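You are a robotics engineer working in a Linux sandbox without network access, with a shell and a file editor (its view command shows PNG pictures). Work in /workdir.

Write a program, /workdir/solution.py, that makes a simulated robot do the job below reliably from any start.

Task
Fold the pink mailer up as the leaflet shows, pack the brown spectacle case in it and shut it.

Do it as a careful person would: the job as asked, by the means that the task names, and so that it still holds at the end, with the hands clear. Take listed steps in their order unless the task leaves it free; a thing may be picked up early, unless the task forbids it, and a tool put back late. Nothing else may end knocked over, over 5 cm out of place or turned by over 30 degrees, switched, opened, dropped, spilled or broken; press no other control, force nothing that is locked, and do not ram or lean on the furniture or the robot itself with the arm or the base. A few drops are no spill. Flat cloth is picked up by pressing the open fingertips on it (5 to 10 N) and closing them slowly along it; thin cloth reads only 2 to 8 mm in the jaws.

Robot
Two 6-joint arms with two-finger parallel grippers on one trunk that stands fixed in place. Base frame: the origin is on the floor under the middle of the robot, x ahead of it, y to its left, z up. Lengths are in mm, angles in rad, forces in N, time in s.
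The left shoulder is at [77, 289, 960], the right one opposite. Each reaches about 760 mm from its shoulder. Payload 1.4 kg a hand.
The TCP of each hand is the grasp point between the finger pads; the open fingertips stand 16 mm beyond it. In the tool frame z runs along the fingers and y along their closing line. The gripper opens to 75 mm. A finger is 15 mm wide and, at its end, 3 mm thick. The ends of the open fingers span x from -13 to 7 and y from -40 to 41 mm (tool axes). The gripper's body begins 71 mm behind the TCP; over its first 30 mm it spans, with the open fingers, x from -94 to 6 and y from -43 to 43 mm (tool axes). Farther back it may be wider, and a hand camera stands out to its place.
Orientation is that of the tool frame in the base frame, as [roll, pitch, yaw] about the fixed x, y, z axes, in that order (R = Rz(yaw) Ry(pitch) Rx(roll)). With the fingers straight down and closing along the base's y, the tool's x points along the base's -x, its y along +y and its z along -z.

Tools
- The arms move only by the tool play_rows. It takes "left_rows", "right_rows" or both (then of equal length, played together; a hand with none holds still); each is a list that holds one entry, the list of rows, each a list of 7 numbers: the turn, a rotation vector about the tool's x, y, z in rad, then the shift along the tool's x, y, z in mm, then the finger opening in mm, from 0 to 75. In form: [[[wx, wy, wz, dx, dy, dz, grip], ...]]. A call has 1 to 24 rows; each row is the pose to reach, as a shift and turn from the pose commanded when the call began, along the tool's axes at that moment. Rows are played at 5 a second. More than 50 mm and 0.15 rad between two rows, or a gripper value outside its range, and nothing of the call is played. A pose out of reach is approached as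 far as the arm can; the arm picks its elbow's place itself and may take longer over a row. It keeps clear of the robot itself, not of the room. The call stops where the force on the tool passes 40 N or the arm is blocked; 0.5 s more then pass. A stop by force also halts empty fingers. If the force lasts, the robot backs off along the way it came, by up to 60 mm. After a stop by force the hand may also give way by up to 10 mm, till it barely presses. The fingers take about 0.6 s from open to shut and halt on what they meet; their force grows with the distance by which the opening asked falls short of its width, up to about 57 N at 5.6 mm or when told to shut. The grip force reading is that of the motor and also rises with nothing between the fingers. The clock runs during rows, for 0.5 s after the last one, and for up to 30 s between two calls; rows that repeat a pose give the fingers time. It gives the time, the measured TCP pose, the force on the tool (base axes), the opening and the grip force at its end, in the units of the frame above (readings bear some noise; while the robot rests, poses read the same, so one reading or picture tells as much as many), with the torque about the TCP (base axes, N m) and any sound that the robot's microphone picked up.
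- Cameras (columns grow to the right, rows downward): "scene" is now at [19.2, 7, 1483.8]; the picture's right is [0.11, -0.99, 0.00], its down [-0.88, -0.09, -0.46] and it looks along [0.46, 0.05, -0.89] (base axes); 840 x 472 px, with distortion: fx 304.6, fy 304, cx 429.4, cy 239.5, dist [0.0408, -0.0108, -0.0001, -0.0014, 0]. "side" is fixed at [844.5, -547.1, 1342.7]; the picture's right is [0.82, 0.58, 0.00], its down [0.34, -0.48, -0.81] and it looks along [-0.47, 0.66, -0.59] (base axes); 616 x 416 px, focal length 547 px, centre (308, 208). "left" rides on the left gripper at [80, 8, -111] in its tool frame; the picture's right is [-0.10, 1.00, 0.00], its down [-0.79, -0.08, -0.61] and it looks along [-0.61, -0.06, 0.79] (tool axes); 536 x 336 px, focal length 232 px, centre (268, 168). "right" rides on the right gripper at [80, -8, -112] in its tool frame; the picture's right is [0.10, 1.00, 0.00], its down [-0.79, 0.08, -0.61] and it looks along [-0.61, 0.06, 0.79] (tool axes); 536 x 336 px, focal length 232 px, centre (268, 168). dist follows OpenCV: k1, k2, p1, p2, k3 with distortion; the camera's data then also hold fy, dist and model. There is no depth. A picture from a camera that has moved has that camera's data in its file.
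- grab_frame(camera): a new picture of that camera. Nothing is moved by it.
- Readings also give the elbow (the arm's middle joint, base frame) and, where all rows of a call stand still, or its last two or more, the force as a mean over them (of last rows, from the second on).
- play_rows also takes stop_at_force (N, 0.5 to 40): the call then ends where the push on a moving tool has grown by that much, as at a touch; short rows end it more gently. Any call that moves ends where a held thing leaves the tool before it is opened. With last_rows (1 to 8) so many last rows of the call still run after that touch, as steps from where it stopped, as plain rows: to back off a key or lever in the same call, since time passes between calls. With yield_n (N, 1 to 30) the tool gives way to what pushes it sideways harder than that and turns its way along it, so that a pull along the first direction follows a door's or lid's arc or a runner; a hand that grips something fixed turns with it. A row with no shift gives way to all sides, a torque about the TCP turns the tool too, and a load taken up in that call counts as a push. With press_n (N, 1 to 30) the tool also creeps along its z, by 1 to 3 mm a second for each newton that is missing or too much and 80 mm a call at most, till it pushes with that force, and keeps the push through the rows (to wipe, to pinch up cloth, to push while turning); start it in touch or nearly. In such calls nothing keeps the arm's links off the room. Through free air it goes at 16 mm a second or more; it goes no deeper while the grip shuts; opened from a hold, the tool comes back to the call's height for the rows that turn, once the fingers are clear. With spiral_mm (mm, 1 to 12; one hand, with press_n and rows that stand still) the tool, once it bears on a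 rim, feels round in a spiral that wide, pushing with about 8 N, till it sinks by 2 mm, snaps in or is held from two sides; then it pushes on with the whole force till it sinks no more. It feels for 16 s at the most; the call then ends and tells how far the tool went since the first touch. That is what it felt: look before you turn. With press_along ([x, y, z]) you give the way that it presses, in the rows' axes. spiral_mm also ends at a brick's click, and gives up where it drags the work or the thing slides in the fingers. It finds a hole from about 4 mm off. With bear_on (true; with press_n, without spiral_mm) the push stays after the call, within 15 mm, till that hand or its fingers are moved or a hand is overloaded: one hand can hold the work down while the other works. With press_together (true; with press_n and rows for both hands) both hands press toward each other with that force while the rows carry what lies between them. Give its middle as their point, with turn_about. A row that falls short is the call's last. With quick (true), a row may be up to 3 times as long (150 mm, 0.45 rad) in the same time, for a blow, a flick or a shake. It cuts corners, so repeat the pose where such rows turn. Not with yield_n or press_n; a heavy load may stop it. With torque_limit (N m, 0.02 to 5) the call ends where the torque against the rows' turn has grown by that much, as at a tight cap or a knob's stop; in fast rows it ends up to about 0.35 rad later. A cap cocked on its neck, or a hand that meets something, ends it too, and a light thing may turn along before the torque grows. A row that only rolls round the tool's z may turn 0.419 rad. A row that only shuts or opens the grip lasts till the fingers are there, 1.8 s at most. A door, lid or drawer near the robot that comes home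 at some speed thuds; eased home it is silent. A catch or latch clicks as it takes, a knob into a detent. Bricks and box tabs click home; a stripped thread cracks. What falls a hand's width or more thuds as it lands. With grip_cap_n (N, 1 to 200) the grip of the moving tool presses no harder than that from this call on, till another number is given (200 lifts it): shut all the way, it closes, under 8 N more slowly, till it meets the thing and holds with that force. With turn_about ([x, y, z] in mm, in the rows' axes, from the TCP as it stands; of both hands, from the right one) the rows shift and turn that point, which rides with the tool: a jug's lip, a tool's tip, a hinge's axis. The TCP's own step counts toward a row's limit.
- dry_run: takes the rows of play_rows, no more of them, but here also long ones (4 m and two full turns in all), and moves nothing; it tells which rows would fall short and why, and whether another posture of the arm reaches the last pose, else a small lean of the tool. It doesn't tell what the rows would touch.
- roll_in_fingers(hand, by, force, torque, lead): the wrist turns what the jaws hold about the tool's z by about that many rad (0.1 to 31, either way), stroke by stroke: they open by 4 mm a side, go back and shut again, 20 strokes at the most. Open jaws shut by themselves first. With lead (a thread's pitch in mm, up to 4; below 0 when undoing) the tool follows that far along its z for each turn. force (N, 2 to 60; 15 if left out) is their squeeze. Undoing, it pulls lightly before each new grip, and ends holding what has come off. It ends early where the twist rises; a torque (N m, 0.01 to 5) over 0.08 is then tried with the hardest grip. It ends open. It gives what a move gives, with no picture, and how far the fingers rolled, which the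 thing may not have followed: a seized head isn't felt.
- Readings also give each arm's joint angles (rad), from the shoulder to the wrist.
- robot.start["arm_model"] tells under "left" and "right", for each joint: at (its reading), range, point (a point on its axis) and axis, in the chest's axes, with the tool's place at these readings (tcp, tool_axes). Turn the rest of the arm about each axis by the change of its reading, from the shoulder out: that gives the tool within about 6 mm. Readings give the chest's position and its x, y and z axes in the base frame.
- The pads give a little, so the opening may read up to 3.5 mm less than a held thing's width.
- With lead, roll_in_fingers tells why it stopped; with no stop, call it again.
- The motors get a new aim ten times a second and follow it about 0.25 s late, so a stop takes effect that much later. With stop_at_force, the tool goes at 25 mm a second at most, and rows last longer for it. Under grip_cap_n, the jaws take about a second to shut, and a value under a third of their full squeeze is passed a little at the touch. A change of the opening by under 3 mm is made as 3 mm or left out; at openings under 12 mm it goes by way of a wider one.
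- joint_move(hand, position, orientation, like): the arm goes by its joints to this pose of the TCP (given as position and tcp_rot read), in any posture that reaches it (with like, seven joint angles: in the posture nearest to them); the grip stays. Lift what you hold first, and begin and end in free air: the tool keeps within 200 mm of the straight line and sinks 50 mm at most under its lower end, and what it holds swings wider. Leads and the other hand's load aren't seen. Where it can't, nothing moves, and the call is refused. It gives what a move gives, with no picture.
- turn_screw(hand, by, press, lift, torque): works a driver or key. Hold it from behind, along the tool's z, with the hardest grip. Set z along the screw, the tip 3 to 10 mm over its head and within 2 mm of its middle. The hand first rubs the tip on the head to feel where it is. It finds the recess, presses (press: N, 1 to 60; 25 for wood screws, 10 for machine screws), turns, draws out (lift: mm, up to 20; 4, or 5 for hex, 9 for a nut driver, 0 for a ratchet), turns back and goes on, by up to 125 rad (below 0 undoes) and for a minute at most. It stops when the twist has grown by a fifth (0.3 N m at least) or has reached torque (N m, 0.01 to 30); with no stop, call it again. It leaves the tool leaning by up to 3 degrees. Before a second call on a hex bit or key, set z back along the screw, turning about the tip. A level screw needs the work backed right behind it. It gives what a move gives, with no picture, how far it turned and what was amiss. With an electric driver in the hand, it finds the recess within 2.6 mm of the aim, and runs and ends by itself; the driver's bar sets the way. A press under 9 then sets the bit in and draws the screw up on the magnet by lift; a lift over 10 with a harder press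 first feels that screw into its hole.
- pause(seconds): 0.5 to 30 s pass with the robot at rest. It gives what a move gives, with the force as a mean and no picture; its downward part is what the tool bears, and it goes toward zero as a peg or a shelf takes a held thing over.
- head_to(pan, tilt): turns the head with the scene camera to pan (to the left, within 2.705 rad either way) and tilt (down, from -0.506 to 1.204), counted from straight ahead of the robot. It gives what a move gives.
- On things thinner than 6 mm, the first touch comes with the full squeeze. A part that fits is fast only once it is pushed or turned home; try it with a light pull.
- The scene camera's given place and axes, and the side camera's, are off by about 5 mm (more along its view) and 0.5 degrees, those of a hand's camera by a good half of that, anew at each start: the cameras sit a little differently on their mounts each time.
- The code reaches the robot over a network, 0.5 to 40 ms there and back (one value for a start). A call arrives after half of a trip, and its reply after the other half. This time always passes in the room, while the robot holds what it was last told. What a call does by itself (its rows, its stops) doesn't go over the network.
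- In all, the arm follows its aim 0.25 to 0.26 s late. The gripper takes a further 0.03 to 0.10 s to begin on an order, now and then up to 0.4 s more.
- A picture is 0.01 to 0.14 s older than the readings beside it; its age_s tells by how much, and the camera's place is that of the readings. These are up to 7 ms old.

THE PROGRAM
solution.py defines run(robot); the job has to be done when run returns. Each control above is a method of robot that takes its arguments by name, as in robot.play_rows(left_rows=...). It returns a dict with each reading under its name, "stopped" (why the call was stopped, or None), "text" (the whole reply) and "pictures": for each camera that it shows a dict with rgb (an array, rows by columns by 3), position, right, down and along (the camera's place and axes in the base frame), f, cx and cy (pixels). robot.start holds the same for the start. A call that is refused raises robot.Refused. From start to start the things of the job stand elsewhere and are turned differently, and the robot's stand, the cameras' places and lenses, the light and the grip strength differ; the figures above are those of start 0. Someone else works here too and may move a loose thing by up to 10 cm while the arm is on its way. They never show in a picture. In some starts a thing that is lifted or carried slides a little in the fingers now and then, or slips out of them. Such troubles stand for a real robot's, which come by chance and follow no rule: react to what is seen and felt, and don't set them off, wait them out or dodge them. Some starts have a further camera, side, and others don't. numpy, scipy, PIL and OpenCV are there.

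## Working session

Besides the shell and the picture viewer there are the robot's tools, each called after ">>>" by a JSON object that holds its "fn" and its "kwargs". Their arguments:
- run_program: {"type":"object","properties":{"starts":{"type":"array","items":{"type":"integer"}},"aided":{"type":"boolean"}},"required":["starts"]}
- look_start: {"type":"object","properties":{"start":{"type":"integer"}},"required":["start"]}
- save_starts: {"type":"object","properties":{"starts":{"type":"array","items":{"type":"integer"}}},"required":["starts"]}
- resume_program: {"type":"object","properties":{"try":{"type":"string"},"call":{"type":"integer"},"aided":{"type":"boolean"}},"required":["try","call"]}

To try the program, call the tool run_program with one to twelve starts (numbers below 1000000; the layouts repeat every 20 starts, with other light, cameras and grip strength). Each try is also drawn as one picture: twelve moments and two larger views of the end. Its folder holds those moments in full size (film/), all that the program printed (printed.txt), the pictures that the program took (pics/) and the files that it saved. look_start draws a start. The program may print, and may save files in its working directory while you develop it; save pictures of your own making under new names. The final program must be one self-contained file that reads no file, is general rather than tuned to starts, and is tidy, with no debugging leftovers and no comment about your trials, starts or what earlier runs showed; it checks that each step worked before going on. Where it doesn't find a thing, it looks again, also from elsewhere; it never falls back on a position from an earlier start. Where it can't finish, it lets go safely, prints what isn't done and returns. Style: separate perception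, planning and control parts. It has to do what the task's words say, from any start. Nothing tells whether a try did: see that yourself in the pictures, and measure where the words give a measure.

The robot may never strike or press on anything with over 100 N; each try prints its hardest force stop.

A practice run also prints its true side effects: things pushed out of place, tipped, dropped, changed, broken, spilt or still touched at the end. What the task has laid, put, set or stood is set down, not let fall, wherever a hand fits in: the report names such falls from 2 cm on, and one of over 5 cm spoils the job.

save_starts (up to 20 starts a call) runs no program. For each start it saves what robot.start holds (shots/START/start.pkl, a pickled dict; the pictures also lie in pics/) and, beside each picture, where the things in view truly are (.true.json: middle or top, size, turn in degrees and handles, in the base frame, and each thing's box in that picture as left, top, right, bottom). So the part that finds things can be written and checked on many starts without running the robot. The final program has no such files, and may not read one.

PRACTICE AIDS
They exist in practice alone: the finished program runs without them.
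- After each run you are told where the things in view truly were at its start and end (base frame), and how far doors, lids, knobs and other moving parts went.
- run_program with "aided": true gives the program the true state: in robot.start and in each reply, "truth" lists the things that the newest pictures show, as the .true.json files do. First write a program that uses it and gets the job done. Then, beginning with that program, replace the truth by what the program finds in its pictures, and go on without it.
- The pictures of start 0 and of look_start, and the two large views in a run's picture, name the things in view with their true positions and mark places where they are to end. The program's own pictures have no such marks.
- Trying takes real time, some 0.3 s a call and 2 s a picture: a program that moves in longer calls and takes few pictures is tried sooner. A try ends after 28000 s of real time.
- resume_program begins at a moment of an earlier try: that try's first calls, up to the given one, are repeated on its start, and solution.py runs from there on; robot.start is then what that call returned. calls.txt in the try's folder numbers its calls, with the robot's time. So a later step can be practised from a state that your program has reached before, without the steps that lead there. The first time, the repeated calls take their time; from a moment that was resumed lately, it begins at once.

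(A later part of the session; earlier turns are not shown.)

>>> {"fn": "run_program", "kwargs": {"starts": [72,73,74,76,78,79,80,81,82,86,89,84], "aided": true}}

```text
start 72: the program ran to its end; ended at 1200 s after 691 calls; force stops 0; side effects: none; picture: runs/141_start72/film.png
truly, at the start (base frame, mm): pink mailer middle [407.0, 110.0, 741.0], turned -17.0 degrees; brown spectacle case middle [624.0, -93.0, 756.0], turned -149.0 degrees; pink mailer inside top [408.0, 114.0, 743.0], turned -17.0 degrees; pink mailer left back ear middle [317.0, 223.0, 741.0], turned to 0.0 degrees (shut 90.0, open 0.0); pink mailer left outer wall middle [289.0, 147.0, 741.0], turned to -0.0 degrees (shut 90.0, open 0.0); pink mailer left lid wing middle [355.0, 298.0, 741.0], turned to 0.0 degrees (shut 90.0, open 0.0); pink mailer left wall top middle [261.0, 155.0, 741.0], turned to 0.0 degrees (shut 90.0, open 0.0); pink mailer back wall middle [431.0, 189.0, 741.0], turned to -0.0 degrees (shut 90.0, open 0.0); pink mailer left inner wall middle [234.0, 164.0, 741.0], turned to 0.0 degrees (shut 90.0, open 0.0); pink mailer lid middle [455.0, 265.0, 741.0], turned to -0.0 degrees (shut 90.0, open 0.0); pink mailer left front ear middle [269.0, 68.0, 741.0], turned to -0.0 degrees (shut 90.0, open 0.0); pink mailer front wall middle [383.0, 32.0, 741.0], turned to 0.0 degrees (shut 90.0, open 0.0); pink mailer tuck flap middle [478.0, 339.0, 741.0], turned to -0.0 degrees (shut 90.0, open 0.0); pink mailer right back ear middle [545.0, 152.0, 741.0], turned to 0.0 degrees (shut 90.0, open 0.0); pink mailer right lid wing middle [556.0, 236.0, 741.0], turned to 0.0 degrees (shut 90.0, open 0.0); pink mailer right outer wall middle [526.0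, 73.0, 741.0], turned to -0.0 degrees (shut 90.0, open 0.0)
truly, at the end (base frame, mm): pink mailer middle [408.0, 22.0, 741.0], turned -87.0 degrees; brown spectacle case middle [415.0, 21.0, 759.0], turned -86.0 degrees; pink mailer inside top [412.0, 22.0, 743.0], turned -87.0 degrees; pink mailer left wall top middle [403.0, 117.0, 792.0], turned to 91.3 degrees (shut 90.0, open 0.0); pink mailer left front ear middle [370.0, 115.0, 766.0], turned to 89.5 degrees (shut 90.0, open 0.0); pink mailer left outer wall middle [402.0, 120.0, 767.0], turned to 89.4 degrees (shut 90.0, open 0.0); pink mailer left inner wall middle [403.0, 113.0, 767.0], turned to 87.9 degrees (shut 90.0, open 0.0); pink mailer left lid wing middle [403.0, 106.0, 772.0], turned to 97.2 degrees (shut 90.0, open 0.0); pink mailer left back ear middle [434.0, 119.0, 765.0], turned to 89.5 degrees (shut 90.0, open 0.0); pink mailer right wall top middle [413.0, -73.0, 793.0], turned to 90.5 degrees (shut 90.0, open 0.0); pink mailer right front ear middle [381.0, -75.0, 766.0], turned to 89.5 degrees (shut 90.0, open 0.0); pink mailer right outer wall middle [413.0, -77.0, 767.0], turned to 89.5 degrees (shut 90.0, open 0.0); pink mailer right inner wall middle [413.0, -70.0, 767.0], turned to 89.6 degrees (shut 90.0, open 0.0); pink mailer right lid wing middle [412.0, -62.0, 772.0], turned to 98.5 degrees (shut 90.0, open 0.0); pink mailer right back ear middle [445.0, -71.0, 765.0], turned to 89.5 degrees (shut 90.0, open 0.0); leaflet middle [654.0, 378.0, 873.0], turned -37.0 degrees
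truly, parts that move: pink mailer left back ear turns from 90 (shut) to 0 (open) degrees: 0 at the start, -21.2 to 156 on the way, 89.5 at the end; pink mailer left outer wall turns from 90 (shut) to 0 (open) degrees: -0 at the start, -4.8 to 90.5 on the way, 89.4 at the end; pink mailer left lid wing turns from 90 (shut) to 0 (open) degrees: 0 at the start, 0 to 172 on the way, 97.2 at the end; pink mailer left wall top turns from 90 (shut) to 0 (open) degrees: 0 at the start, -0.1 to 99 on the way, 91.3 at the end; pink mailer back wall turns from 90 (shut) to 0 (open) degrees: -0 at the start, -0.1 to 144.2 on the way, 91.3 at the end; pink mailer left inner wall turns from 90 (shut) to 0 (open) degrees: 0 at the start, 0 to 105.2 on the way, 87.9 at the end; pink mailer lid turns from 90 (shut) to 0 (open) degrees: -0 at the start, -4.3 to 91.1 on the way, 91.1 at the end; pink mailer left front ear turns from 90 (shut) to 0 (open) degrees: -0 at the start, -74.6 to 172 on the way, 89.5 at the end

start 73: the program ran to its end; ended at 1241 s after 710 calls; force stops 0; side effects: none; picture: runs/141_start73/film.png
truly, at the start (base frame, mm): pink mailer middle [273.0, 143.0, 741.0], turned -55.0 degrees; brown spectacle case middle [574.0, -26.0, 756.0], turned -160.0 degrees; pink mailer inside top [276.0, 145.0, 743.0], turned -55.0 degrees; pink mailer back wall middle [340.0, 190.0, 741.0], turned to -0.0 degrees (shut 90.0, open 0.0); pink mailer left outer wall middle [201.0, 244.0, 741.0], turned to -0.0 degrees (shut 90.0, open 0.0); pink mailer left back ear middle [269.0, 287.0, 741.0], turned to 0.0 degrees (shut 90.0, open 0.0); pink mailer front wall middle [206.0, 95.0, 741.0], turned to 0.0 degrees (shut 90.0, open 0.0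); pink mailer left wall top middle [184.0, 267.0, 741.0], turned to 0.0 degrees (shut 90.0, open 0.0); pink mailer left front ear middle [138.0, 193.0, 741.0], turned to -0.0 degrees (shut 90.0, open 0.0); pink mailer lid middle [405.0, 237.0, 741.0], turned to -0.0 degrees (shut 90.0, open 0.0); pink mailer left inner wall middle [168.0, 290.0, 741.0], turned to 0.0 degrees (shut 90.0, open 0.0); pink mailer left lid wing middle [346.0, 323.0, 741.0], turned to 0.0 degrees (shut 90.0, open 0.0); pink mailer right outer wall middle [345.0, 41.0, 741.0], turned to -0.0 degrees (shut 90.0, open 0.0); pink mailer right back ear middle [408.0, 92.0, 741.0], turned to 0.0 degrees (shut 90.0, open 0.0); pink mailer right front ear middle [276.0, -2.0, 741.0], turned to -0.0 degrees (shut 90.0, open 0.0); pink mailer right wall top middle [361.0, 18.0, 741.0], turned to 0.0 degrees (shut 90.0, open 0.0)
truly, at the end (base frame, mm): pink mailer middle [371.0, -15.0, 741.0], turned -89.0 degrees; brown spectacle case middle [383.0, -15.0, 759.0], turned -89.0 degrees; pink mailer inside top [375.0, -15.0, 743.0], turned -89.0 degrees; pink mailer right wall top middle [373.0, -110.0, 793.0], turned to 89.2 degrees (shut 90.0, open 0.0); pink mailer left wall top middle [369.0, 80.0, 792.0], turned to 91.8 degrees (shut 90.0, open 0.0); pink mailer right front ear middle [341.0, -111.0, 766.0], turned to 89.5 degrees (shut 90.0, open 0.0); pink mailer left front ear middle [337.0, 80.0, 766.0], turned to 89.5 degrees (shut 90.0, open 0.0); pink mailer right outer wall middle [373.0, -113.0, 767.0], turned to 89.4 degrees (shut 90.0, open 0.0); pink mailer left outer wall middle [369.0, 84.0, 767.0], turned to 89.5 degrees (shut 90.0, open 0.0); pink mailer right inner wall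 middle [373.0, -106.0, 768.0], turned to 90.0 degrees (shut 90.0, open 0.0); pink mailer right lid wing middle [372.0, -99.0, 772.0], turned to 97.6 degrees (shut 90.0, open 0.0); pink mailer left inner wall middle [369.0, 77.0, 767.0], turned to 87.4 degrees (shut 90.0, open 0.0); leaflet middle [608.0, 365.0, 873.0], turned -53.0 degrees; pink mailer left lid wing middle [369.0, 70.0, 772.0], turned to 97.3 degrees (shut 90.0, open 0.0); pink mailer right back ear middle [404.0, -109.0, 765.0], turned to 89.5 degrees (shut 90.0, open 0.0); pink mailer left back ear middle [401.0, 81.0, 765.0], turned to 89.5 degrees (shut 90.0, open 0.0)
truly, parts that move: pink mailer back wall turns from 90 (shut) to 0 (open) degrees: -0 at the start, -0.1 to 145.4 on the way, 91.3 at the end; pink mailer left outer wall turns from 90 (shut) to 0 (open) degrees: -0 at the start, -2.2 to 90.5 on the way, 89.5 at the end; pink mailer left back ear turns from 90 (shut) to 0 (open) degrees: 0 at the start, -24.3 to 156.4 on the way, 89.5 at the end; pink mailer front wall turns from 90 (shut) to 0 (open) degrees: 0 at the start, 0 to 151.5 on the way, 89.1 at the end; pink mailer left wall top turns from 90 (shut) to 0 (open) degrees: 0 at the start, -0.3 to 100.3 on the way, 91.8 at the end; pink mailer left front ear turns from 90 (shut) to 0 (open) degrees: -0 at the start, -44.7 to 171.3 on the way, 89.5 at the end; pink mailer lid turns from 90 (shut) to 0 (open) degrees: -0 at the start, -5.3 to 91.1 on the way, 91.1 at the end; pink mailer left inner wall turns from 90 (shut) to 0 (open) degrees: 0 at the start, -0.2 to 107.3 on the way, 87.4 at the end

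start 74: the program ran to its end; ended at 1193 s after 694 calls; force stops 0; side effects: none; picture: runs/141_start74/film.png
truly, at the start (base frame, mm): pink mailer middle [319.0, 26.0, 741.0], turned -57.0 degrees; brown spectacle case middle [522.0, -162.0, 756.0], turned 66.0 degrees; pink mailer inside top [322.0, 28.0, 743.0], turned -57.0 degrees; pink mailer left outer wall middle [251.0, 129.0, 741.0], turned to -0.0 degrees (shut 90.0, open 0.0); pink mailer left wall top middle [235.0, 154.0, 741.0], turned to 0.0 degrees (shut 90.0, open 0.0); pink mailer left front ear middle [186.0, 81.0, 741.0], turned to -0.0 degrees (shut 90.0, open 0.0); pink mailer left back ear middle [320.0, 170.0, 741.0], turned to 0.0 degrees (shut 90.0, open 0.0); pink mailer front wall middle [250.0, -19.0, 741.0], turned to 0.0 degrees (shut 90.0, open 0.0); pink mailer left inner wall middle [219.0, 177.0, 741.0], turned to 0.0 degrees (shut 90.0, open 0.0); pink mailer back wall middle [387.0, 71.0, 741.0], turned to -0.0 degrees (shut 90.0, open 0.0); pink mailer left lid wing middle [398.0, 204.0, 741.0], turned to 0.0 degrees (shut 90.0, open 0.0); pink mailer lid middle [454.0, 115.0, 741.0], turned to -0.0 degrees (shut 90.0, open 0.0); pink mailer right outer wall middle [387.0, -78.0, 741.0], turned to -0.0 degrees (shut 90.0, open 0.0); pink mailer right front ear middle [317.0, -118.0, 741.0], turned to -0.0 degrees (shut 90.0, open 0.0); pink mailer right back ear middle [452.0, -30.0, 741.0], turned to 0.0 degrees (shut 90.0, open 0.0); pink mailer right wall top middle [403.0, -102.0, 741.0], turned to 0.0 degrees (shut 90.0, open 0.0)
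truly, at the end (base frame, mm): pink mailer middle [408.0, -11.0, 741.0], turned -91.0 degrees; brown spectacle case middle [416.0, -12.0, 759.0], turned 90.0 degrees; pink mailer inside top [412.0, -11.0, 743.0], turned -91.0 degrees; leaflet middle [605.0, 357.0, 873.0], turned -40.0 degrees; pink mailer left wall top middle [411.0, 84.0, 792.0], turned to 91.1 degrees (shut 90.0, open 0.0); pink mailer right wall top middle [406.0, -106.0, 793.0], turned to 90.3 degrees (shut 90.0, open 0.0); pink mailer left front ear middle [379.0, 85.0, 766.0], turned to 89.5 degrees (shut 90.0, open 0.0); pink mailer right front ear middle [374.0, -106.0, 766.0], turned to 89.5 degrees (shut 90.0, open 0.0); pink mailer left outer wall middle [411.0, 87.0, 767.0], turned to 89.4 degrees (shut 90.0, open 0.0); pink mailer right outer wall middle [406.0, -110.0, 767.0], turned to 89.5 degrees (shut 90.0, open 0.0); pink mailer left inner wall middle [411.0, 80.0, 767.0], turned to 88.1 degrees (shut 90.0, open 0.0); pink mailer left lid wing middle [410.0, 73.0, 772.0], turned to 97.0 degrees (shut 90.0, open 0.0); pink mailer right inner wall middle [406.0, -103.0, 767.0], turned to 89.6 degrees (shut 90.0, open 0.0); pink mailer right lid wing middle [406.0, -96.0, 772.0], turned to 97.9 degrees (shut 90.0, open 0.0); pink mailer left back ear middle [442.0, 83.0, 765.0], turned to 89.5 degrees (shut 90.0, open 0.0); pink mailer right back ear middle [437.0, -107.0, 765.0], turned to 89.5 degrees (shut 90.0, open 0.0)
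truly, parts that move: pink mailer left outer wall turns from 90 (shut) to 0 (open) degrees: -0 at the start, -4.1 to 90.5 on the way, 89.4 at the end; pink mailer left wall top turns from 90 (shut) to 0 (open) degrees: 0 at the start, 0 to 104.7 on the way, 91.1 at the end; pink mailer left front ear turns from 90 (shut) to 0 (open) degrees: -0 at the start, -76.6 to 162.7 on the way, 89.5 at the end; pink mailer left back ear turns from 90 (shut) to 0 (open) degrees: 0 at the start, -17.8 to 160 on the way, 89.5 at the end; pink mailer front wall turns from 90 (shut) to 0 (open) degrees: 0 at the start, 0 to 160.5 on the way, 89.2 at the end; pink mailer left inner wall turns from 90 (shut) to 0 (open) degrees: 0 at the start, -2 to 108.4 on the way, 88.1 at the end; pink mailer back wall turns from 90 (shut) to 0 (open) degrees: -0 at the start, -0 to 143 on the way, 91.3 at the end; pink mailer left lid wing turns from 90 (shut) to 0 (open) degrees: 0 at the start, 0 to 172 on the way, 97 at the end

start 76: the program ran to its end; ended at 1192 s after 688 calls; force stops 0; side effects: none; picture: runs/141_start76/film.png
truly, at the start (base frame, mm): pink mailer middle [252.0, 124.0, 741.0], turned -47.0 degrees; brown spectacle case middle [535.0, 34.0, 756.0], turned -141.0 degrees; pink mailer inside top [255.0, 127.0, 743.0], turned -47.0 degrees; pink mailer left lid wing middle [300.0, 313.0, 741.0], turned to 0.0 degrees (shut 90.0, open 0.0); pink mailer left back ear middle [230.0, 267.0, 741.0], turned to 0.0 degrees (shut 90.0, open 0.0); pink mailer lid middle [371.0, 235.0, 741.0], turned to -0.0 degrees (shut 90.0, open 0.0); pink mailer back wall middle [312.0, 180.0, 741.0], turned to -0.0 degrees (shut 90.0, open 0.0); pink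 mailer left outer wall middle [167.0, 215.0, 741.0], turned to -0.0 degrees (shut 90.0, open 0.0); pink mailer left wall top middle [148.0, 236.0, 741.0], turned to 0.0 degrees (shut 90.0, open 0.0); pink mailer tuck flap middle [427.0, 287.0, 741.0], turned to -0.0 degrees (shut 90.0, open 0.0); pink mailer left inner wall middle [129.0, 257.0, 741.0], turned to 0.0 degrees (shut 90.0, open 0.0); pink mailer right lid wing middle [444.0, 159.0, 741.0], turned to 0.0 degrees (shut 90.0, open 0.0); pink mailer left front ear middle [111.0, 157.0, 741.0], turned to -0.0 degrees (shut 90.0, open 0.0); pink mailer right back ear middle [392.0, 92.0, 741.0], turned to 0.0 degrees (shut 90.0, open 0.0); pink mailer front wall middle [192.0, 69.0, 741.0], turned to 0.0 degrees (shut 90.0, open 0.0); pink mailer right outer wall middle [336.0, 34.0, 741.0], turned to -0.0 degrees (shut 90.0, open 0.0)
truly, at the end (base frame, mm): pink mailer middle [394.0, 6.0, 741.0], turned -92.0 degrees; brown spectacle case middle [400.0, 7.0, 759.0], turned -92.0 degrees; pink mailer inside top [398.0, 6.0, 743.0], turned -92.0 degrees; leaflet middle [576.0, 379.0, 873.0], turned -47.0 degrees; pink mailer right wall top middle [391.0, -89.0, 793.0], turned to 89.0 degrees (shut 90.0, open 0.0); pink mailer left wall top middle [396.0, 101.0, 792.0], turned to 92.7 degrees (shut 90.0, open 0.0); pink mailer left front ear middle [364.0, 102.0, 766.0], turned to 89.5 degrees (shut 90.0, open 0.0); pink mailer right front ear middle [358.0, -88.0, 766.0], turned to 89.5 degrees (shut 90.0, open 0.0); pink mailer right outer wall middle [390.0, -92.0, 767.0], turned to 89.4 degrees (shut 90.0, open 0.0); pink mailer left outer wall middle [397.0, 105.0, 767.0], turned to 89.5 degrees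 (shut 90.0, open 0.0); pink mailer right inner wall middle [391.0, -85.0, 768.0], turned to 90.2 degrees (shut 90.0, open 0.0); pink mailer left inner wall middle [396.0, 98.0, 767.0], turned to 86.5 degrees (shut 90.0, open 0.0); pink mailer right lid wing middle [391.0, -78.0, 772.0], turned to 97.9 degrees (shut 90.0, open 0.0); pink mailer left lid wing middle [396.0, 91.0, 772.0], turned to 97.4 degrees (shut 90.0, open 0.0); pink mailer right back ear middle [422.0, -90.0, 765.0], turned to 89.5 degrees (shut 90.0, open 0.0); pink mailer left back ear middle [428.0, 100.0, 765.0], turned to 89.5 degrees (shut 90.0, open 0.0)
truly, parts that move: pink mailer left lid wing turns from 90 (shut) to 0 (open) degrees: 0 at the start, -1.3 to 172 on the way, 97.4 at the end; pink mailer left back ear turns from 90 (shut) to 0 (open) degrees: 0 at the start, -22.1 to 157.3 on the way, 89.5 at the end; pink mailer lid turns from 90 (shut) to 0 (open) degrees: -0 at the start, -5.5 to 91.1 on the way, 91.1 at the end; pink mailer back wall turns from 90 (shut) to 0 (open) degrees: -0 at the start, -0.2 to 144.7 on the way, 91.3 at the end; pink mailer left outer wall turns from 90 (shut) to 0 (open) degrees: -0 at the start, -2.3 to 90.5 on the way, 89.5 at the end; pink mailer left wall top turns from 90 (shut) to 0 (open) degrees: 0 at the start, -0.4 to 106.9 on the way, 92.7 at the end; pink mailer tuck flap turns from 90 (shut) to 0 (open) degrees: -0 at the start, -0 to 125.5 on the way, 88.4 at the end; pink mailer left inner wall turns from 90 (shut) to 0 (open) degrees: 0 at the start, -4.2 to 107.2 on the way, 86.5 at the end

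start 78: the program ran to its end; ended at 1004 s after 582 calls; force stops 0; side effects: sold case was dropped, not set down; brown spectacle case was let fall 5 cm into its place; picture: runs/141_start78/film.png
truly, at the start (base frame, mm): pink mailer middle [421.0, -32.0, 741.0], turned -55.0 degrees; brown spectacle case middle [726.0, -74.0, 756.0], turned 23.0 degrees; pink mailer inside top [424.0, -29.0, 743.0], turned -55.0 degrees; pink mailer left inner wall middle [317.0, 117.0, 741.0], turned to 0.0 degrees (shut 90.0, open 0.0); pink mailer left wall top middle [333.0, 94.0, 741.0], turned to 0.0 degrees (shut 90.0, open 0.0); pink mailer left outer wall middle [350.0, 70.0, 741.0], turned to -0.0 degrees (shut 90.0, open 0.0); pink mailer left front ear middle [286.0, 20.0, 741.0], turned to -0.0 degrees (shut 90.0, open 0.0); pink mailer left back ear middle [419.0, 112.0, 741.0], turned to 0.0 degrees (shut 90.0, open 0.0); pink mailer front wall middle [354.0, -79.0, 741.0], turned to -0.0 degrees (shut 90.0, open 0.0); pink mailer right front ear middle [423.0, -176.0, 741.0], turned to -0.0 degrees (shut 90.0, open 0.0); pink mailer left lid wing middle [495.0, 149.0, 741.0], turned to 0.0 degrees (shut 90.0, open 0.0); pink mailer back wall middle [488.0, 15.0, 741.0], turned to -0.0 degrees (shut 90.0, open 0.0); pink mailer right outer wall middle [492.0, -133.0, 741.0], turned to -0.0 degrees (shut 90.0, open 0.0); pink mailer lid middle [554.0, 61.0, 741.0], turned to -0.0 degrees (shut 90.0, open 0.0); pink mailer right wall top middle [509.0, -157.0, 741.0], turned to 0.0 degrees (shut 90.0, open 0.0); pink mailer right inner wall middle [525.0, -180.0, 741.0], turned to 0.0 degrees (shut 90.0, open 0.0)
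truly, at the end (base frame, mm): pink mailer middle [449.0, 339.0, 741.0], turned -86.0 degrees; brown spectacle case middle [451.0, 118.0, 756.0], turned 116.0 degrees; pink mailer inside top [453.0, 339.0, 743.0], turned -86.0 degrees; pink mailer tuck flap middle [506.0, 343.0, 924.0], turned to 0.0 degrees (shut 90.0, open 0.0); pink mailer left lid wing middle [498.0, 448.0, 849.0], turned to 1.4 degrees (shut 90.0, open 0.0); pink mailer lid middle [506.0, 343.0, 847.0], turned to 0.4 degrees (shut 90.0, open 0.0); pink mailer left wall top middle [443.0, 434.0, 793.0], turned to 89.9 degrees (shut 90.0, open 0.0); pink mailer left front ear middle [411.0, 432.0, 766.0], turned to 89.5 degrees (shut 90.0, open 0.0); pink mailer left inner wall middle [443.0, 430.0, 767.0], turned to 89.3 degrees (shut 90.0, open 0.0); pink mailer left outer wall middle [442.0, 437.0, 767.0], turned to 89.4 degrees (shut 90.0, open 0.0); pink mailer front wall middle [392.0, 335.0, 767.0], turned to 89.4 degrees (shut 90.0, open 0.0); pink mailer left back ear middle [475.0, 436.0, 766.0], turned to 89.5 degrees (shut 90.0, open 0.0); pink mailer back wall middle [506.0, 343.0, 767.0], turned to 89.6 degrees (shut 90.0, open 0.0); pink mailer right lid wing middle [512.0, 238.0, 849.0], turned to 1.3 degrees (shut 90.0, open 0.0); pink mailer right wall top middle [455.0, 244.0, 793.0], turned to 89.1 degrees (shut 90.0, open 0.0); pink mailer right front ear middle [423.0, 242.0, 766.0], turned to 89.5 degrees (shut 90.0, open 0.0)
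truly, parts that move: pink mailer left inner wall turns from 90 (shut) to 0 (open) degrees: 0 at the start, 0 to 106.3 on the way, 89.3 at the end; pink mailer left wall top turns from 90 (shut) to 0 (open) degrees: 0 at the start, -0.3 to 99.1 on the way, 89.9 at the end; pink mailer left outer wall turns from 90 (shut) to 0 (open) degrees: -0 at the start, -1.7 to 90.5 on the way, 89.4 at the end; pink mailer left front ear turns from 90 (shut) to 0 (open) degrees: -0 at the start, -77.9 to 168.8 on the way, 89.5 at the end; pink mailer left back ear turns from 90 (shut) to 0 (open) degrees: 0 at the start, -18.2 to 154 on the way, 89.5 at the end; pink mailer front wall turns from 90 (shut) to 0 (open) degrees: -0 at the start, -0 to 160.8 on the way, 89.4 at the end; pink mailer right front ear turns from 90 (shut) to 0 (open) degrees: -0 at the start, -73.1 to 160.1 on the way, 89.5 at the end; pink mailer left lid wing turns from 90 (shut) to 0 (open) degrees: 0 at the start, 0 to 14.3 on the way, 1.4 at the end

start 79: the program ran to its end; ended at 1205 s after 696 calls; force stops 0; side effects: none; picture: runs/141_start79/film.png
truly, at the start (base frame, mm): pink mailer middle [254.0, 58.0, 741.0], turned -42.0 degrees; brown spectacle case middle [520.0, -126.0, 756.0], turned -69.0 degrees; pink mailer inside top [257.0, 61.0, 743.0], turned -42.0 degrees; pink mailer back wall middle [308.0, 119.0, 741.0], turned to -0.0 degrees (shut 90.0, open 0.0); pink mailer lid middle [362.0, 180.0, 741.0], turned to 0.0 degrees (shut 90.0, open 0.0); pink mailer left back ear middle [218.0, 198.0, 741.0], turned to 0.0 degrees (shut 90.0, open 0.0); pink mailer left lid wing middle [284.0, 251.0, 741.0], turned to 0.0 degrees (shut 90.0, open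 0.0); pink mailer right back ear middle [397.0, 39.0, 741.0], turned to 0.0 degrees (shut 90.0, open 0.0); pink mailer right lid wing middle [442.0, 111.0, 741.0], turned to 0.0 degrees (shut 90.0, open 0.0); pink mailer left outer wall middle [161.0, 140.0, 741.0], turned to -0.0 degrees (shut 90.0, open 0.0); pink mailer tuck flap middle [413.0, 237.0, 741.0], turned to -0.0 degrees (shut 90.0, open 0.0); pink mailer right outer wall middle [347.0, -24.0, 741.0], turned to 0.0 degrees (shut 90.0, open 0.0); pink mailer left wall top middle [140.0, 159.0, 741.0], turned to 0.0 degrees (shut 90.0, open 0.0); pink mailer front wall middle [200.0, -3.0, 741.0], turned to -0.0 degrees (shut 90.0, open 0.0); pink mailer right wall top middle [368.0, -43.0, 741.0], turned to 0.0 degrees (shut 90.0, open 0.0); pink mailer left inner wall middle [118.0, 178.0, 741.0], turned to 0.0 degrees (shut 90.0, open 0.0)
truly, at the end (base frame, mm): pink mailer middle [381.0, 4.0, 741.0], turned -89.0 degrees; brown spectacle case middle [389.0, 4.0, 759.0], turned -89.0 degrees; pink mailer inside top [385.0, 4.0, 743.0], turned -89.0 degrees; leaflet middle [492.0, 442.0, 873.0], turned -28.0 degrees; pink mailer left wall top middle [380.0, 100.0, 792.0], turned to 91.9 degrees (shut 90.0, open 0.0); pink mailer right wall top middle [382.0, -91.0, 793.0], turned to 89.5 degrees (shut 90.0, open 0.0); pink mailer left front ear middle [348.0, 99.0, 766.0], turned to 89.5 degrees (shut 90.0, open 0.0); pink mailer right front ear middle [350.0, -91.0, 766.0], turned to 89.5 degrees (shut 90.0, open 0.0); pink mailer left outer wall middle [380.0, 103.0, 767.0], turned to 89.5 degrees (shut 90.0, open 0.0); pink mailer right outer wall middle [382.0, -94.0, 767.0], turned to 89.4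 degrees (shut 90.0, open 0.0); pink mailer left inner wall middle [380.0, 96.0, 767.0], turned to 87.3 degrees (shut 90.0, open 0.0); pink mailer right inner wall middle [382.0, -87.0, 768.0], turned to 89.7 degrees (shut 90.0, open 0.0); pink mailer left lid wing middle [380.0, 89.0, 772.0], turned to 98.1 degrees (shut 90.0, open 0.0); pink mailer right lid wing middle [381.0, -80.0, 772.0], turned to 98.2 degrees (shut 90.0, open 0.0); pink mailer left back ear middle [411.0, 100.0, 765.0], turned to 89.5 degrees (shut 90.0, open 0.0); pink mailer right back ear middle [413.0, -90.0, 765.0], turned to 89.5 degrees (shut 90.0, open 0.0)
truly, parts that move: pink mailer back wall turns from 90 (shut) to 0 (open) degrees: -0 at the start, -0.1 to 144.7 on the way, 91.3 at the end; pink mailer lid turns from 90 (shut) to 0 (open) degrees: 0 at the start, -5.5 to 91.1 on the way, 91.1 at the end; pink mailer left back ear turns from 90 (shut) to 0 (open) degrees: 0 at the start, -21.6 to 158.6 on the way, 89.5 at the end; pink mailer left lid wing turns from 90 (shut) to 0 (open) degrees: 0 at the start, -0.5 to 172 on the way, 98.1 at the end; pink mailer right back ear turns from 90 (shut) to 0 (open) degrees: 0 at the start, -8 to 153.7 on the way, 89.5 at the end; pink mailer right lid wing turns from 90 (shut) to 0 (open) degrees: 0 at the start, 0 to 172 on the way, 98.2 at the end; pink mailer left outer wall turns from 90 (shut) to 0 (open) degrees: -0 at the start, -1.7 to 90.5 on the way, 89.5 at the end; pink mailer tuck flap turns from 90 (shut) to 0 (open) degrees: -0 at the start, -0 to 121.5 on the way, 88.4 at the end

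start 80: the program ran to its end; ended at 1255 s after 707 calls; force stops 0; side effects: none; picture: runs/141_start80/film.png
truly, at the start (base frame, mm): pink mailer middle [401.0, 27.0, 741.0], turned -80.0 degrees; brown spectacle case middle [606.0, -123.0, 756.0], turned -175.0 degrees; pink mailer inside top [405.0, 28.0, 743.0], turned -80.0 degrees; pink mailer left front ear middle [301.0, 131.0, 741.0], turned to -0.0 degrees (shut 90.0, open 0.0); pink mailer right front ear middle [342.0, -105.0, 741.0], turned to -0.0 degrees (shut 90.0, open 0.0); pink mailer front wall middle [321.0, 13.0, 741.0], turned to 0.0 degrees (shut 90.0, open 0.0); pink mailer left outer wall middle [380.0, 149.0, 741.0], turned to -0.0 degrees (shut 90.0, open 0.0); pink mailer right wall top middle [428.0, -123.0, 741.0], turned to 0.0 degrees (shut 90.0, open 0.0); pink mailer right outer wall middle [423.0, -95.0, 741.0], turned to -0.0 degrees (shut 90.0, open 0.0); pink mailer right inner wall middle [433.0, -151.0, 741.0], turned to 0.0 degrees (shut 90.0, open 0.0); pink mailer left wall top middle [375.0, 178.0, 741.0], turned to 0.0 degrees (shut 90.0, open 0.0); pink mailer left inner wall middle [370.0, 206.0, 741.0], turned to 0.0 degrees (shut 90.0, open 0.0); pink mailer left back ear middle [460.0, 159.0, 741.0], turned to 0.0 degrees (shut 90.0, open 0.0); pink mailer right back ear middle [501.0, -77.0, 741.0], turned to 0.0 degrees (shut 90.0, open 0.0); pink mailer back wall middle [482.0, 41.0, 741.0], turned to -0.0 degrees (shut 90.0, open 0.0); pink mailer left lid wing middle [544.0, 159.0, 741.0], turned to 0.0 degrees (shut 90.0, open 0.0)
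truly, at the end (base frame, mm): pink mailer middle [387.0, -5.0, 741.0], turned -85.0 degrees; brown spectacle case middle [393.0, -9.0, 759.0], turned -86.0 degrees; pink mailer inside top [391.0, -5.0, 743.0], turned -85.0 degrees; pink mailer tuck flap middle [358.0, -8.0, 889.0], turned to 36.2 degrees (shut 90.0, open 0.0); pink mailer left lid wing middle [387.0, 80.0, 828.0], turned to 98.3 degrees (shut 90.0, open 0.0); pink mailer right lid wing middle [403.0, -88.0, 828.0], turned to 98.2 degrees (shut 90.0, open 0.0); pink mailer left wall top middle [378.0, 90.0, 792.0], turned to 90.8 degrees (shut 90.0, open 0.0); pink mailer right wall top middle [395.0, -100.0, 793.0], turned to 88.2 degrees (shut 90.0, open 0.0); pink mailer lid middle [411.0, -3.0, 837.0], turned to 35.0 degrees (shut 90.0, open 0.0); pink mailer right front ear middle [364.0, -103.0, 766.0], turned to 89.5 degrees (shut 90.0, open 0.0); pink mailer left outer wall middle [378.0, 93.0, 767.0], turned to 89.4 degrees (shut 90.0, open 0.0); pink mailer left front ear middle [346.0, 87.0, 766.0], turned to 89.5 degrees (shut 90.0, open 0.0); pink mailer left inner wall middle [379.0, 86.0, 767.0], turned to 88.4 degrees (shut 90.0, open 0.0); pink mailer right outer wall middle [396.0, -103.0, 767.0], turned to 89.4 degrees (shut 90.0, open 0.0); pink mailer right inner wall middle [395.0, -96.0, 768.0], turned to 91.0 degrees (shut 90.0, open 0.0); pink mailer left back ear middle [410.0, 92.0, 765.0], turned to 89.5 degrees (shut 90.0, open 0.0)
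truly, parts that move: pink mailer left front ear turns from 90 (shut) to 0 (open) degrees: -0 at the start, -75.9 to 170.9 on the way, 89.5 at the end; pink mailer right front ear turns from 90 (shut) to 0 (open) degrees: -0 at the start, -71.1 to 148.7 on the way, 89.5 at the end; pink mailer front wall turns from 90 (shut) to 0 (open) degrees: 0 at the start, 0 to 160.2 on the way, 90 at the end; pink mailer left outer wall turns from 90 (shut) to 0 (open) degrees: -0 at the start, -4.5 to 90.5 on the way, 89.4 at the end; pink mailer right wall top turns from 90 (shut) to 0 (open) degrees: 0 at the start, -0.1 to 91.4 on the way, 88.2 at the end; pink mailer right outer wall turns from 90 (shut) to 0 (open) degrees: -0 at the start, -0.1 to 90.7 on the way, 89.4 at the end; pink mailer right inner wall turns from 90 (shut) to 0 (open) degrees: 0 at the start, -0.2 to 116.2 on the way, 91 at the end; pink mailer left wall top turns from 90 (shut) to 0 (open) degrees: 0 at the start, -0.1 to 99 on the way, 90.8 at the end

start 81: the program ran to its end; ended at 1182 s after 676 calls; force stops 0; side effects: none; picture: runs/141_start81/film.png
truly, at the start (base frame, mm): pink mailer middle [473.0, 84.0, 741.0], turned -68.0 degrees; brown spectacle case middle [722.0, -30.0, 756.0], turned -129.0 degrees; pink mailer inside top [477.0, 86.0, 743.0], turned -68.0 degrees; pink mailer left front ear middle [354.0, 166.0, 741.0], turned to -0.0 degrees (shut 90.0, open 0.0); pink mailer left wall top middle [417.0, 226.0, 741.0], turned to 0.0 degrees (shut 90.0, open 0.0); pink mailer left inner wall middle [407.0, 253.0, 741.0], turned to 0.0 degrees (shut 90.0, open 0.0); pink mailer left outer wall middle [428.0, 199.0, 741.0], turned to -0.0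 degrees (shut 90.0, open 0.0); pink mailer front wall middle [397.0, 54.0, 741.0], turned to 0.0 degrees (shut 90.0, open 0.0); pink mailer left back ear middle [504.0, 225.0, 741.0], turned to 0.0 degrees (shut 90.0, open 0.0); pink mailer back wall middle [550.0, 114.0, 741.0], turned to -0.0 degrees (shut 90.0, open 0.0); pink mailer right front ear middle [442.0, -57.0, 741.0], turned to -0.0 degrees (shut 90.0, open 0.0); pink mailer left lid wing middle [587.0, 242.0, 741.0], turned to 0.0 degrees (shut 90.0, open 0.0); pink mailer right outer wall middle [519.0, -31.0, 741.0], turned to -0.0 degrees (shut 90.0, open 0.0); pink mailer lid middle [624.0, 144.0, 741.0], turned to -0.0 degrees (shut 90.0, open 0.0); pink mailer right wall top middle [529.0, -58.0, 741.0], turned to 0.0 degrees (shut 90.0, open 0.0); pink mailer right back ear middle [592.0, 3.0, 741.0], turned to 0.0 degrees (shut 90.0, open 0.0)
truly, at the end (base frame, mm): pink mailer middle [401.0, 62.0, 741.0], turned -84.0 degrees; brown spectacle case middle [419.0, 64.0, 759.0], turned -82.0 degrees; pink mailer inside top [405.0, 62.0, 743.0], turned -84.0 degrees; pink mailer left wall top middle [390.0, 156.0, 792.0], turned to 90.7 degrees (shut 90.0, open 0.0); pink mailer left front ear middle [358.0, 153.0, 766.0], turned to 89.5 degrees (shut 90.0, open 0.0); pink mailer left outer wall middle [390.0, 160.0, 767.0], turned to 89.4 degrees (shut 90.0, open 0.0); pink mailer left inner wall middle [391.0, 153.0, 767.0], turned to 88.5 degrees (shut 90.0, open 0.0); pink mailer left lid wing middle [391.0, 146.0, 772.0], turned to 97.7 degrees (shut 90.0, open 0.0); pink mailer left back ear middle [421.0, 160.0, 765.0], turned to 89.5 degrees (shut 90.0, open 0.0); pink mailer lid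 middle [401.0, 62.0, 790.0], turned to 91.2 degrees (shut 90.0, open 0.0); pink mailer front wall middle [344.0, 55.0, 767.0], turned to 89.2 degrees (shut 90.0, open 0.0); pink mailer tuck flap middle [347.0, 56.0, 766.0], turned to 88.3 degrees (shut 90.0, open 0.0); pink mailer right front ear middle [379.0, -36.0, 766.0], turned to 89.5 degrees (shut 90.0, open 0.0); pink mailer right wall top middle [411.0, -33.0, 793.0], turned to 89.3 degrees (shut 90.0, open 0.0); pink mailer back wall middle [456.0, 68.0, 767.0], turned to 91.2 degrees (shut 90.0, open 0.0); pink mailer right outer wall middle [412.0, -36.0, 767.0], turned to 89.4 degrees (shut 90.0, open 0.0)
truly, parts that move: pink mailer left front ear turns from 90 (shut) to 0 (open) degrees: -0 at the start, -67.4 to 170.5 on the way, 89.5 at the end; pink mailer left wall top turns from 90 (shut) to 0 (open) degrees: 0 at the start, -0.1 to 99 on the way, 90.7 at the end; pink mailer left inner wall turns from 90 (shut) to 0 (open) degrees: 0 at the start, -0.1 to 103.7 on the way, 88.5 at the end; pink mailer left outer wall turns from 90 (shut) to 0 (open) degrees: -0 at the start, -0.6 to 90.5 on the way, 89.4 at the end; pink mailer front wall turns from 90 (shut) to 0 (open) degrees: 0 at the start, 0 to 158.2 on the way, 89.2 at the end; pink mailer left back ear turns from 90 (shut) to 0 (open) degrees: 0 at the start, -21.7 to 157 on the way, 89.5 at the end; pink mailer back wall turns from 90 (shut) to 0 (open) degrees: -0 at the start, -0.2 to 144.4 on the way, 91.2 at the end; pink mailer right front ear turns from 90 (shut) to 0 (open) degrees: -0 at the start, -67.4 to 160.1 on the way, 89.5 at the end

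start 82: the program ran to its end; ended at 1240 s after 705 calls; force stops 0; side effects: none; picture: runs/141_start82/film.png
truly, at the start (base frame, mm): pink mailer middle [283.0, 103.0, 741.0], turned -9.0 degrees; brown spectacle case middle [575.0, -129.0, 756.0], turned -61.0 degrees; pink mailer inside top [284.0, 107.0, 743.0], turned -9.0 degrees; pink mailer back wall middle [296.0, 184.0, 741.0], turned to -0.0 degrees (shut 90.0, open 0.0); pink mailer lid middle [308.0, 264.0, 741.0], turned to -0.0 degrees (shut 90.0, open 0.0); pink mailer right lid wing middle [412.0, 249.0, 741.0], turned to 0.0 degrees (shut 90.0, open 0.0); pink mailer right back ear middle [414.0, 165.0, 741.0], turned to 0.0 degrees (shut 90.0, open 0.0); pink mailer tuck flap middle [320.0, 340.0, 741.0], turned to -0.0 degrees (shut 90.0, open 0.0); pink mailer left lid wing middle [204.0, 281.0, 741.0], turned to 0.0 degrees (shut 90.0, open 0.0); pink mailer left back ear middle [177.0, 201.0, 741.0], turned to 0.0 degrees (shut 90.0, open 0.0); pink mailer right outer wall middle [406.0, 84.0, 741.0], turned to -0.0 degrees (shut 90.0, open 0.0); pink mailer right wall top middle [434.0, 80.0, 741.0], turned to 0.0 degrees (shut 90.0, open 0.0); pink mailer left outer wall middle [161.0, 122.0, 741.0], turned to -0.0 degrees (shut 90.0, open 0.0); pink mailer right inner wall middle [462.0, 76.0, 741.0], turned to 0.0 degrees (shut 90.0, open 0.0); pink mailer front wall middle [271.0, 22.0, 741.0], turned to 0.0 degrees (shut 90.0, open 0.0); pink mailer right front ear middle [389.0, 5.0, 741.0], turned to -0.0 degrees (shut 90.0, open 0.0)
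truly, at the end (base frame, mm): pink mailer middle [384.0, 10.0, 741.0], turned -87.0 degrees; brown spectacle case middle [394.0, 12.0, 759.0], turned 95.0 degrees; pink mailer inside top [388.0, 10.0, 743.0], turned -87.0 degrees; pink mailer left wall top middle [379.0, 105.0, 793.0], turned to 89.4 degrees (shut 90.0, open 0.0); pink mailer left front ear middle [347.0, 103.0, 766.0], turned to 89.5 degrees (shut 90.0, open 0.0); leaflet middle [584.0, 360.0, 873.0], turned -46.0 degrees; pink mailer right wall top middle [390.0, -85.0, 793.0], turned to 89.5 degrees (shut 90.0, open 0.0); pink mailer left outer wall middle [379.0, 108.0, 767.0], turned to 89.4 degrees (shut 90.0, open 0.0); pink mailer right front ear middle [357.0, -87.0, 766.0], turned to 89.5 degrees (shut 90.0, open 0.0); pink mailer left inner wall middle [379.0, 101.0, 768.0], turned to 89.8 degrees (shut 90.0, open 0.0); pink mailer left lid wing middle [379.0, 94.0, 772.0], turned to 97.1 degrees (shut 90.0, open 0.0); pink mailer right outer wall middle [390.0, -89.0, 767.0], turned to 89.4 degrees (shut 90.0, open 0.0); pink mailer left back ear middle [410.0, 106.0, 765.0], turned to 89.5 degrees (shut 90.0, open 0.0); pink mailer right inner wall middle [389.0, -82.0, 768.0], turned to 89.7 degrees (shut 90.0, open 0.0); pink mailer right lid wing middle [389.0, -75.0, 772.0], turned to 98.1 degrees (shut 90.0, open 0.0); pink mailer right back ear middle [421.0, -84.0, 765.0], turned to 89.5 degrees (shut 90.0, open 0.0)
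truly, parts that move: pink mailer back wall turns from 90 (shut) to 0 (open) degrees: -0 at the start, -0.2 to 143.5 on the way, 91.4 at the end; pink mailer lid turns from 90 (shut) to 0 (open) degrees: -0 at the start, -4.5 to 91 on the way, 91 at the end; pink mailer right lid wing turns from 90 (shut) to 0 (open) degrees: 0 at the start, 0 to 172 on the way, 98.1 at the end; pink mailer right back ear turns from 90 (shut) to 0 (open) degrees: 0 at the start, -5.9 to 155.4 on the way, 89.5 at the end; pink mailer tuck flap turns from 90 (shut) to 0 (open) degrees: -0 at the start, -0 to 128.3 on the way, 88.5 at the end; pink mailer left lid wing turns from 90 (shut) to 0 (open) degrees: 0 at the start, 0 to 172 on the way, 97.1 at the end; pink mailer left back ear turns from 90 (shut) to 0 (open) degrees: 0 at the start, -19.2 to 156.5 on the way, 89.5 at the end; pink mailer right outer wall turns from 90 (shut) to 0 (open) degrees: -0 at the start, -0.1 to 90.5 on the way, 89.4 at the end

start 86: the program ran to its end; ended at 1228 s after 692 calls; force stops 0; side effects: none; picture: runs/141_start86/film.png
truly, at the start (base frame, mm): pink mailer middle [375.0, 155.0, 741.0], turned -53.0 degrees; brown spectacle case middle [625.0, 82.0, 756.0], turned -34.0 degrees; pink mailer inside top [378.0, 157.0, 743.0], turned -53.0 degrees; pink mailer left outer wall middle [301.0, 254.0, 741.0], turned to -0.0 degrees (shut 90.0, open 0.0); pink mailer left wall top middle [283.0, 277.0, 741.0], turned to 0.0 degrees (shut 90.0, open 0.0); pink mailer left front ear middle [239.0, 202.0, 741.0], turned to -0.0 degrees (shut 90.0, open 0.0); pink mailer left back ear middle [368.0, 299.0, 741.0], turned to 0.0 degrees (shut 90.0, open 0.0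); pink mailer left inner wall middle [266.0, 300.0, 741.0], turned to 0.0 degrees (shut 90.0, open 0.0); pink mailer front wall middle [310.0, 106.0, 741.0], turned to 0.0 degrees (shut 90.0, open 0.0); pink mailer back wall middle [441.0, 204.0, 741.0], turned to -0.0 degrees (shut 90.0, open 0.0); pink mailer left lid wing middle [443.0, 338.0, 741.0], turned to 0.0 degrees (shut 90.0, open 0.0); pink mailer lid middle [505.0, 253.0, 741.0], turned to -0.0 degrees (shut 90.0, open 0.0); pink mailer right outer wall middle [450.0, 56.0, 741.0], turned to -0.0 degrees (shut 90.0, open 0.0); pink mailer right front ear middle [383.0, 11.0, 741.0], turned to -0.0 degrees (shut 90.0, open 0.0); pink mailer right back ear middle [512.0, 108.0, 741.0], turned to 0.0 degrees (shut 90.0, open 0.0); pink mailer right wall top middle [467.0, 33.0, 741.0], turned to 0.0 degrees (shut 90.0, open 0.0)
truly, at the end (base frame, mm): pink mailer middle [386.0, 58.0, 741.0], turned -84.0 degrees; brown spectacle case middle [397.0, 61.0, 759.0], turned 99.0 degrees; pink mailer inside top [390.0, 58.0, 743.0], turned -84.0 degrees; pink mailer left wall top middle [375.0, 153.0, 793.0], turned to 90.2 degrees (shut 90.0, open 0.0); pink mailer left front ear middle [343.0, 149.0, 766.0], turned to 89.5 degrees (shut 90.0, open 0.0); pink mailer left outer wall middle [375.0, 156.0, 767.0], turned to 89.4 degrees (shut 90.0, open 0.0); pink mailer left inner wall middle [375.0, 149.0, 767.0], turned to 89.0 degrees (shut 90.0, open 0.0); pink mailer left lid wing middle [376.0, 142.0, 772.0], turned to 97.1 degrees (shut 90.0, open 0.0); pink mailer left back ear middle [406.0, 156.0, 765.0], turned to 89.5 degrees (shut 90.0, open 0.0); pink mailer lid middle [386.0, 58.0, 790.0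], turned to 91.1 degrees (shut 90.0, open 0.0); pink mailer front wall middle [329.0, 52.0, 767.0], turned to 89.1 degrees (shut 90.0, open 0.0); pink mailer tuck flap middle [332.0, 52.0, 766.0], turned to 88.4 degrees (shut 90.0, open 0.0); pink mailer right wall top middle [396.0, -37.0, 793.0], turned to 88.9 degrees (shut 90.0, open 0.0); pink mailer right front ear middle [364.0, -40.0, 766.0], turned to 89.5 degrees (shut 90.0, open 0.0); pink mailer back wall middle [441.0, 64.0, 767.0], turned to 91.3 degrees (shut 90.0, open 0.0); pink mailer right outer wall middle [396.0, -40.0, 767.0], turned to 89.4 degrees (shut 90.0, open 0.0)
truly, parts that move: pink mailer left outer wall turns from 90 (shut) to 0 (open) degrees: -0 at the start, -2.8 to 90.5 on the way, 89.4 at the end; pink mailer left wall top turns from 90 (shut) to 0 (open) degrees: 0 at the start, 0 to 98.8 on the way, 90.2 at the end; pink mailer left front ear turns from 90 (shut) to 0 (open) degrees: -0 at the start, -60.2 to 172 on the way, 89.5 at the end; pink mailer left back ear turns from 90 (shut) to 0 (open) degrees: 0 at the start, -21.7 to 156.3 on the way, 89.5 at the end; pink mailer left inner wall turns from 90 (shut) to 0 (open) degrees: 0 at the start, -0.1 to 103.5 on the way, 89 at the end; pink mailer front wall turns from 90 (shut) to 0 (open) degrees: 0 at the start, 0 to 156 on the way, 89.1 at the end; pink mailer back wall turns from 90 (shut) to 0 (open) degrees: -0 at the start, -0.2 to 144.3 on the way, 91.3 at the end; pink mailer left lid wing turns from 90 (shut) to 0 (open) degrees: 0 at the start, 0 to 172 on the way, 97.1 at the end

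start 89: the program ran to its end; ended at 1194 s after 690 calls; force stops 0; side effects: none; picture: runs/141_start89/film.png
truly, at the start (base frame, mm): pink mailer middle [378.0, 250.0, 741.0], turned -15.0 degrees; brown spectacle case middle [622.0, -6.0, 756.0], turned -87.0 degrees; pink mailer inside top [379.0, 253.0, 743.0], turned -15.0 degrees; pink mailer left back ear middle [283.0, 358.0, 741.0], turned to 0.0 degrees (shut 90.0, open 0.0); pink mailer back wall middle [399.0, 329.0, 741.0], turned to -0.0 degrees (shut 90.0, open 0.0); pink mailer left lid wing middle [318.0, 435.0, 741.0], turned to 0.0 degrees (shut 90.0, open 0.0); pink mailer lid middle [420.0, 406.0, 741.0], turned to -0.0 degrees (shut 90.0, open 0.0); pink mailer left outer wall middle [258.0, 282.0, 741.0], turned to -0.0 degrees (shut 90.0, open 0.0); pink mailer left wall top middle [230.0, 289.0, 741.0], turned to 0.0 degrees (shut 90.0, open 0.0); pink mailer left inner wall middle [203.0, 296.0, 741.0], turned to 0.0 degrees (shut 90.0, open 0.0); pink mailer tuck flap middle [440.0, 481.0, 741.0], turned to -0.0 degrees (shut 90.0, open 0.0); pink mailer right lid wing middle [522.0, 381.0, 741.0], turned to 0.0 degrees (shut 90.0, open 0.0); pink mailer right back ear middle [514.0, 297.0, 741.0], turned to 0.0 degrees (shut 90.0, open 0.0); pink mailer left front ear middle [241.0, 202.0, 741.0], turned to -0.0 degrees (shut 90.0, open 0.0); pink mailer front wall middle [357.0, 171.0, 741.0], turned to 0.0 degrees (shut 90.0, open 0.0); pink mailer right outer wall middle [497.0, 217.0, 741.0], turned to -0.0 degrees (shut 90.0, open 0.0)
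truly, at the end (base frame, mm): pink mailer middle [421.0, 106.0, 741.0], turned -81.0 degrees; brown spectacle case middle [429.0, 106.0, 759.0], turned -79.0 degrees; pink mailer inside top [425.0, 106.0, 743.0], turned -81.0 degrees; pink mailer left wall top middle [406.0, 200.0, 793.0], turned to 90.3 degrees (shut 90.0, open 0.0); pink mailer left front ear middle [374.0, 195.0, 766.0], turned to 89.5 degrees (shut 90.0, open 0.0); pink mailer left outer wall middle [405.0, 203.0, 767.0], turned to 89.4 degrees (shut 90.0, open 0.0); pink mailer left inner wall middle [406.0, 196.0, 767.0], turned to 88.9 degrees (shut 90.0, open 0.0); pink mailer left lid wing middle [407.0, 189.0, 772.0], turned to 97.0 degrees (shut 90.0, open 0.0); pink mailer left back ear middle [437.0, 205.0, 765.0], turned to 89.5 degrees (shut 90.0, open 0.0); pink mailer lid middle [421.0, 106.0, 790.0], turned to 91.1 degrees (shut 90.0, open 0.0); pink mailer front wall middle [364.0, 97.0, 767.0], turned to 89.2 degrees (shut 90.0, open 0.0); pink mailer tuck flap middle [367.0, 97.0, 766.0], turned to 88.4 degrees (shut 90.0, open 0.0); pink mailer back wall middle [476.0, 115.0, 767.0], turned to 91.3 degrees (shut 90.0, open 0.0); leaflet middle [625.0, 530.0, 873.0], turned -35.0 degrees; pink mailer right wall top middle [436.0, 12.0, 793.0], turned to 87.1 degrees (shut 90.0, open 0.0); pink mailer right lid wing middle [434.0, 22.0, 772.0], turned to 97.8 degrees (shut 90.0, open 0.0)
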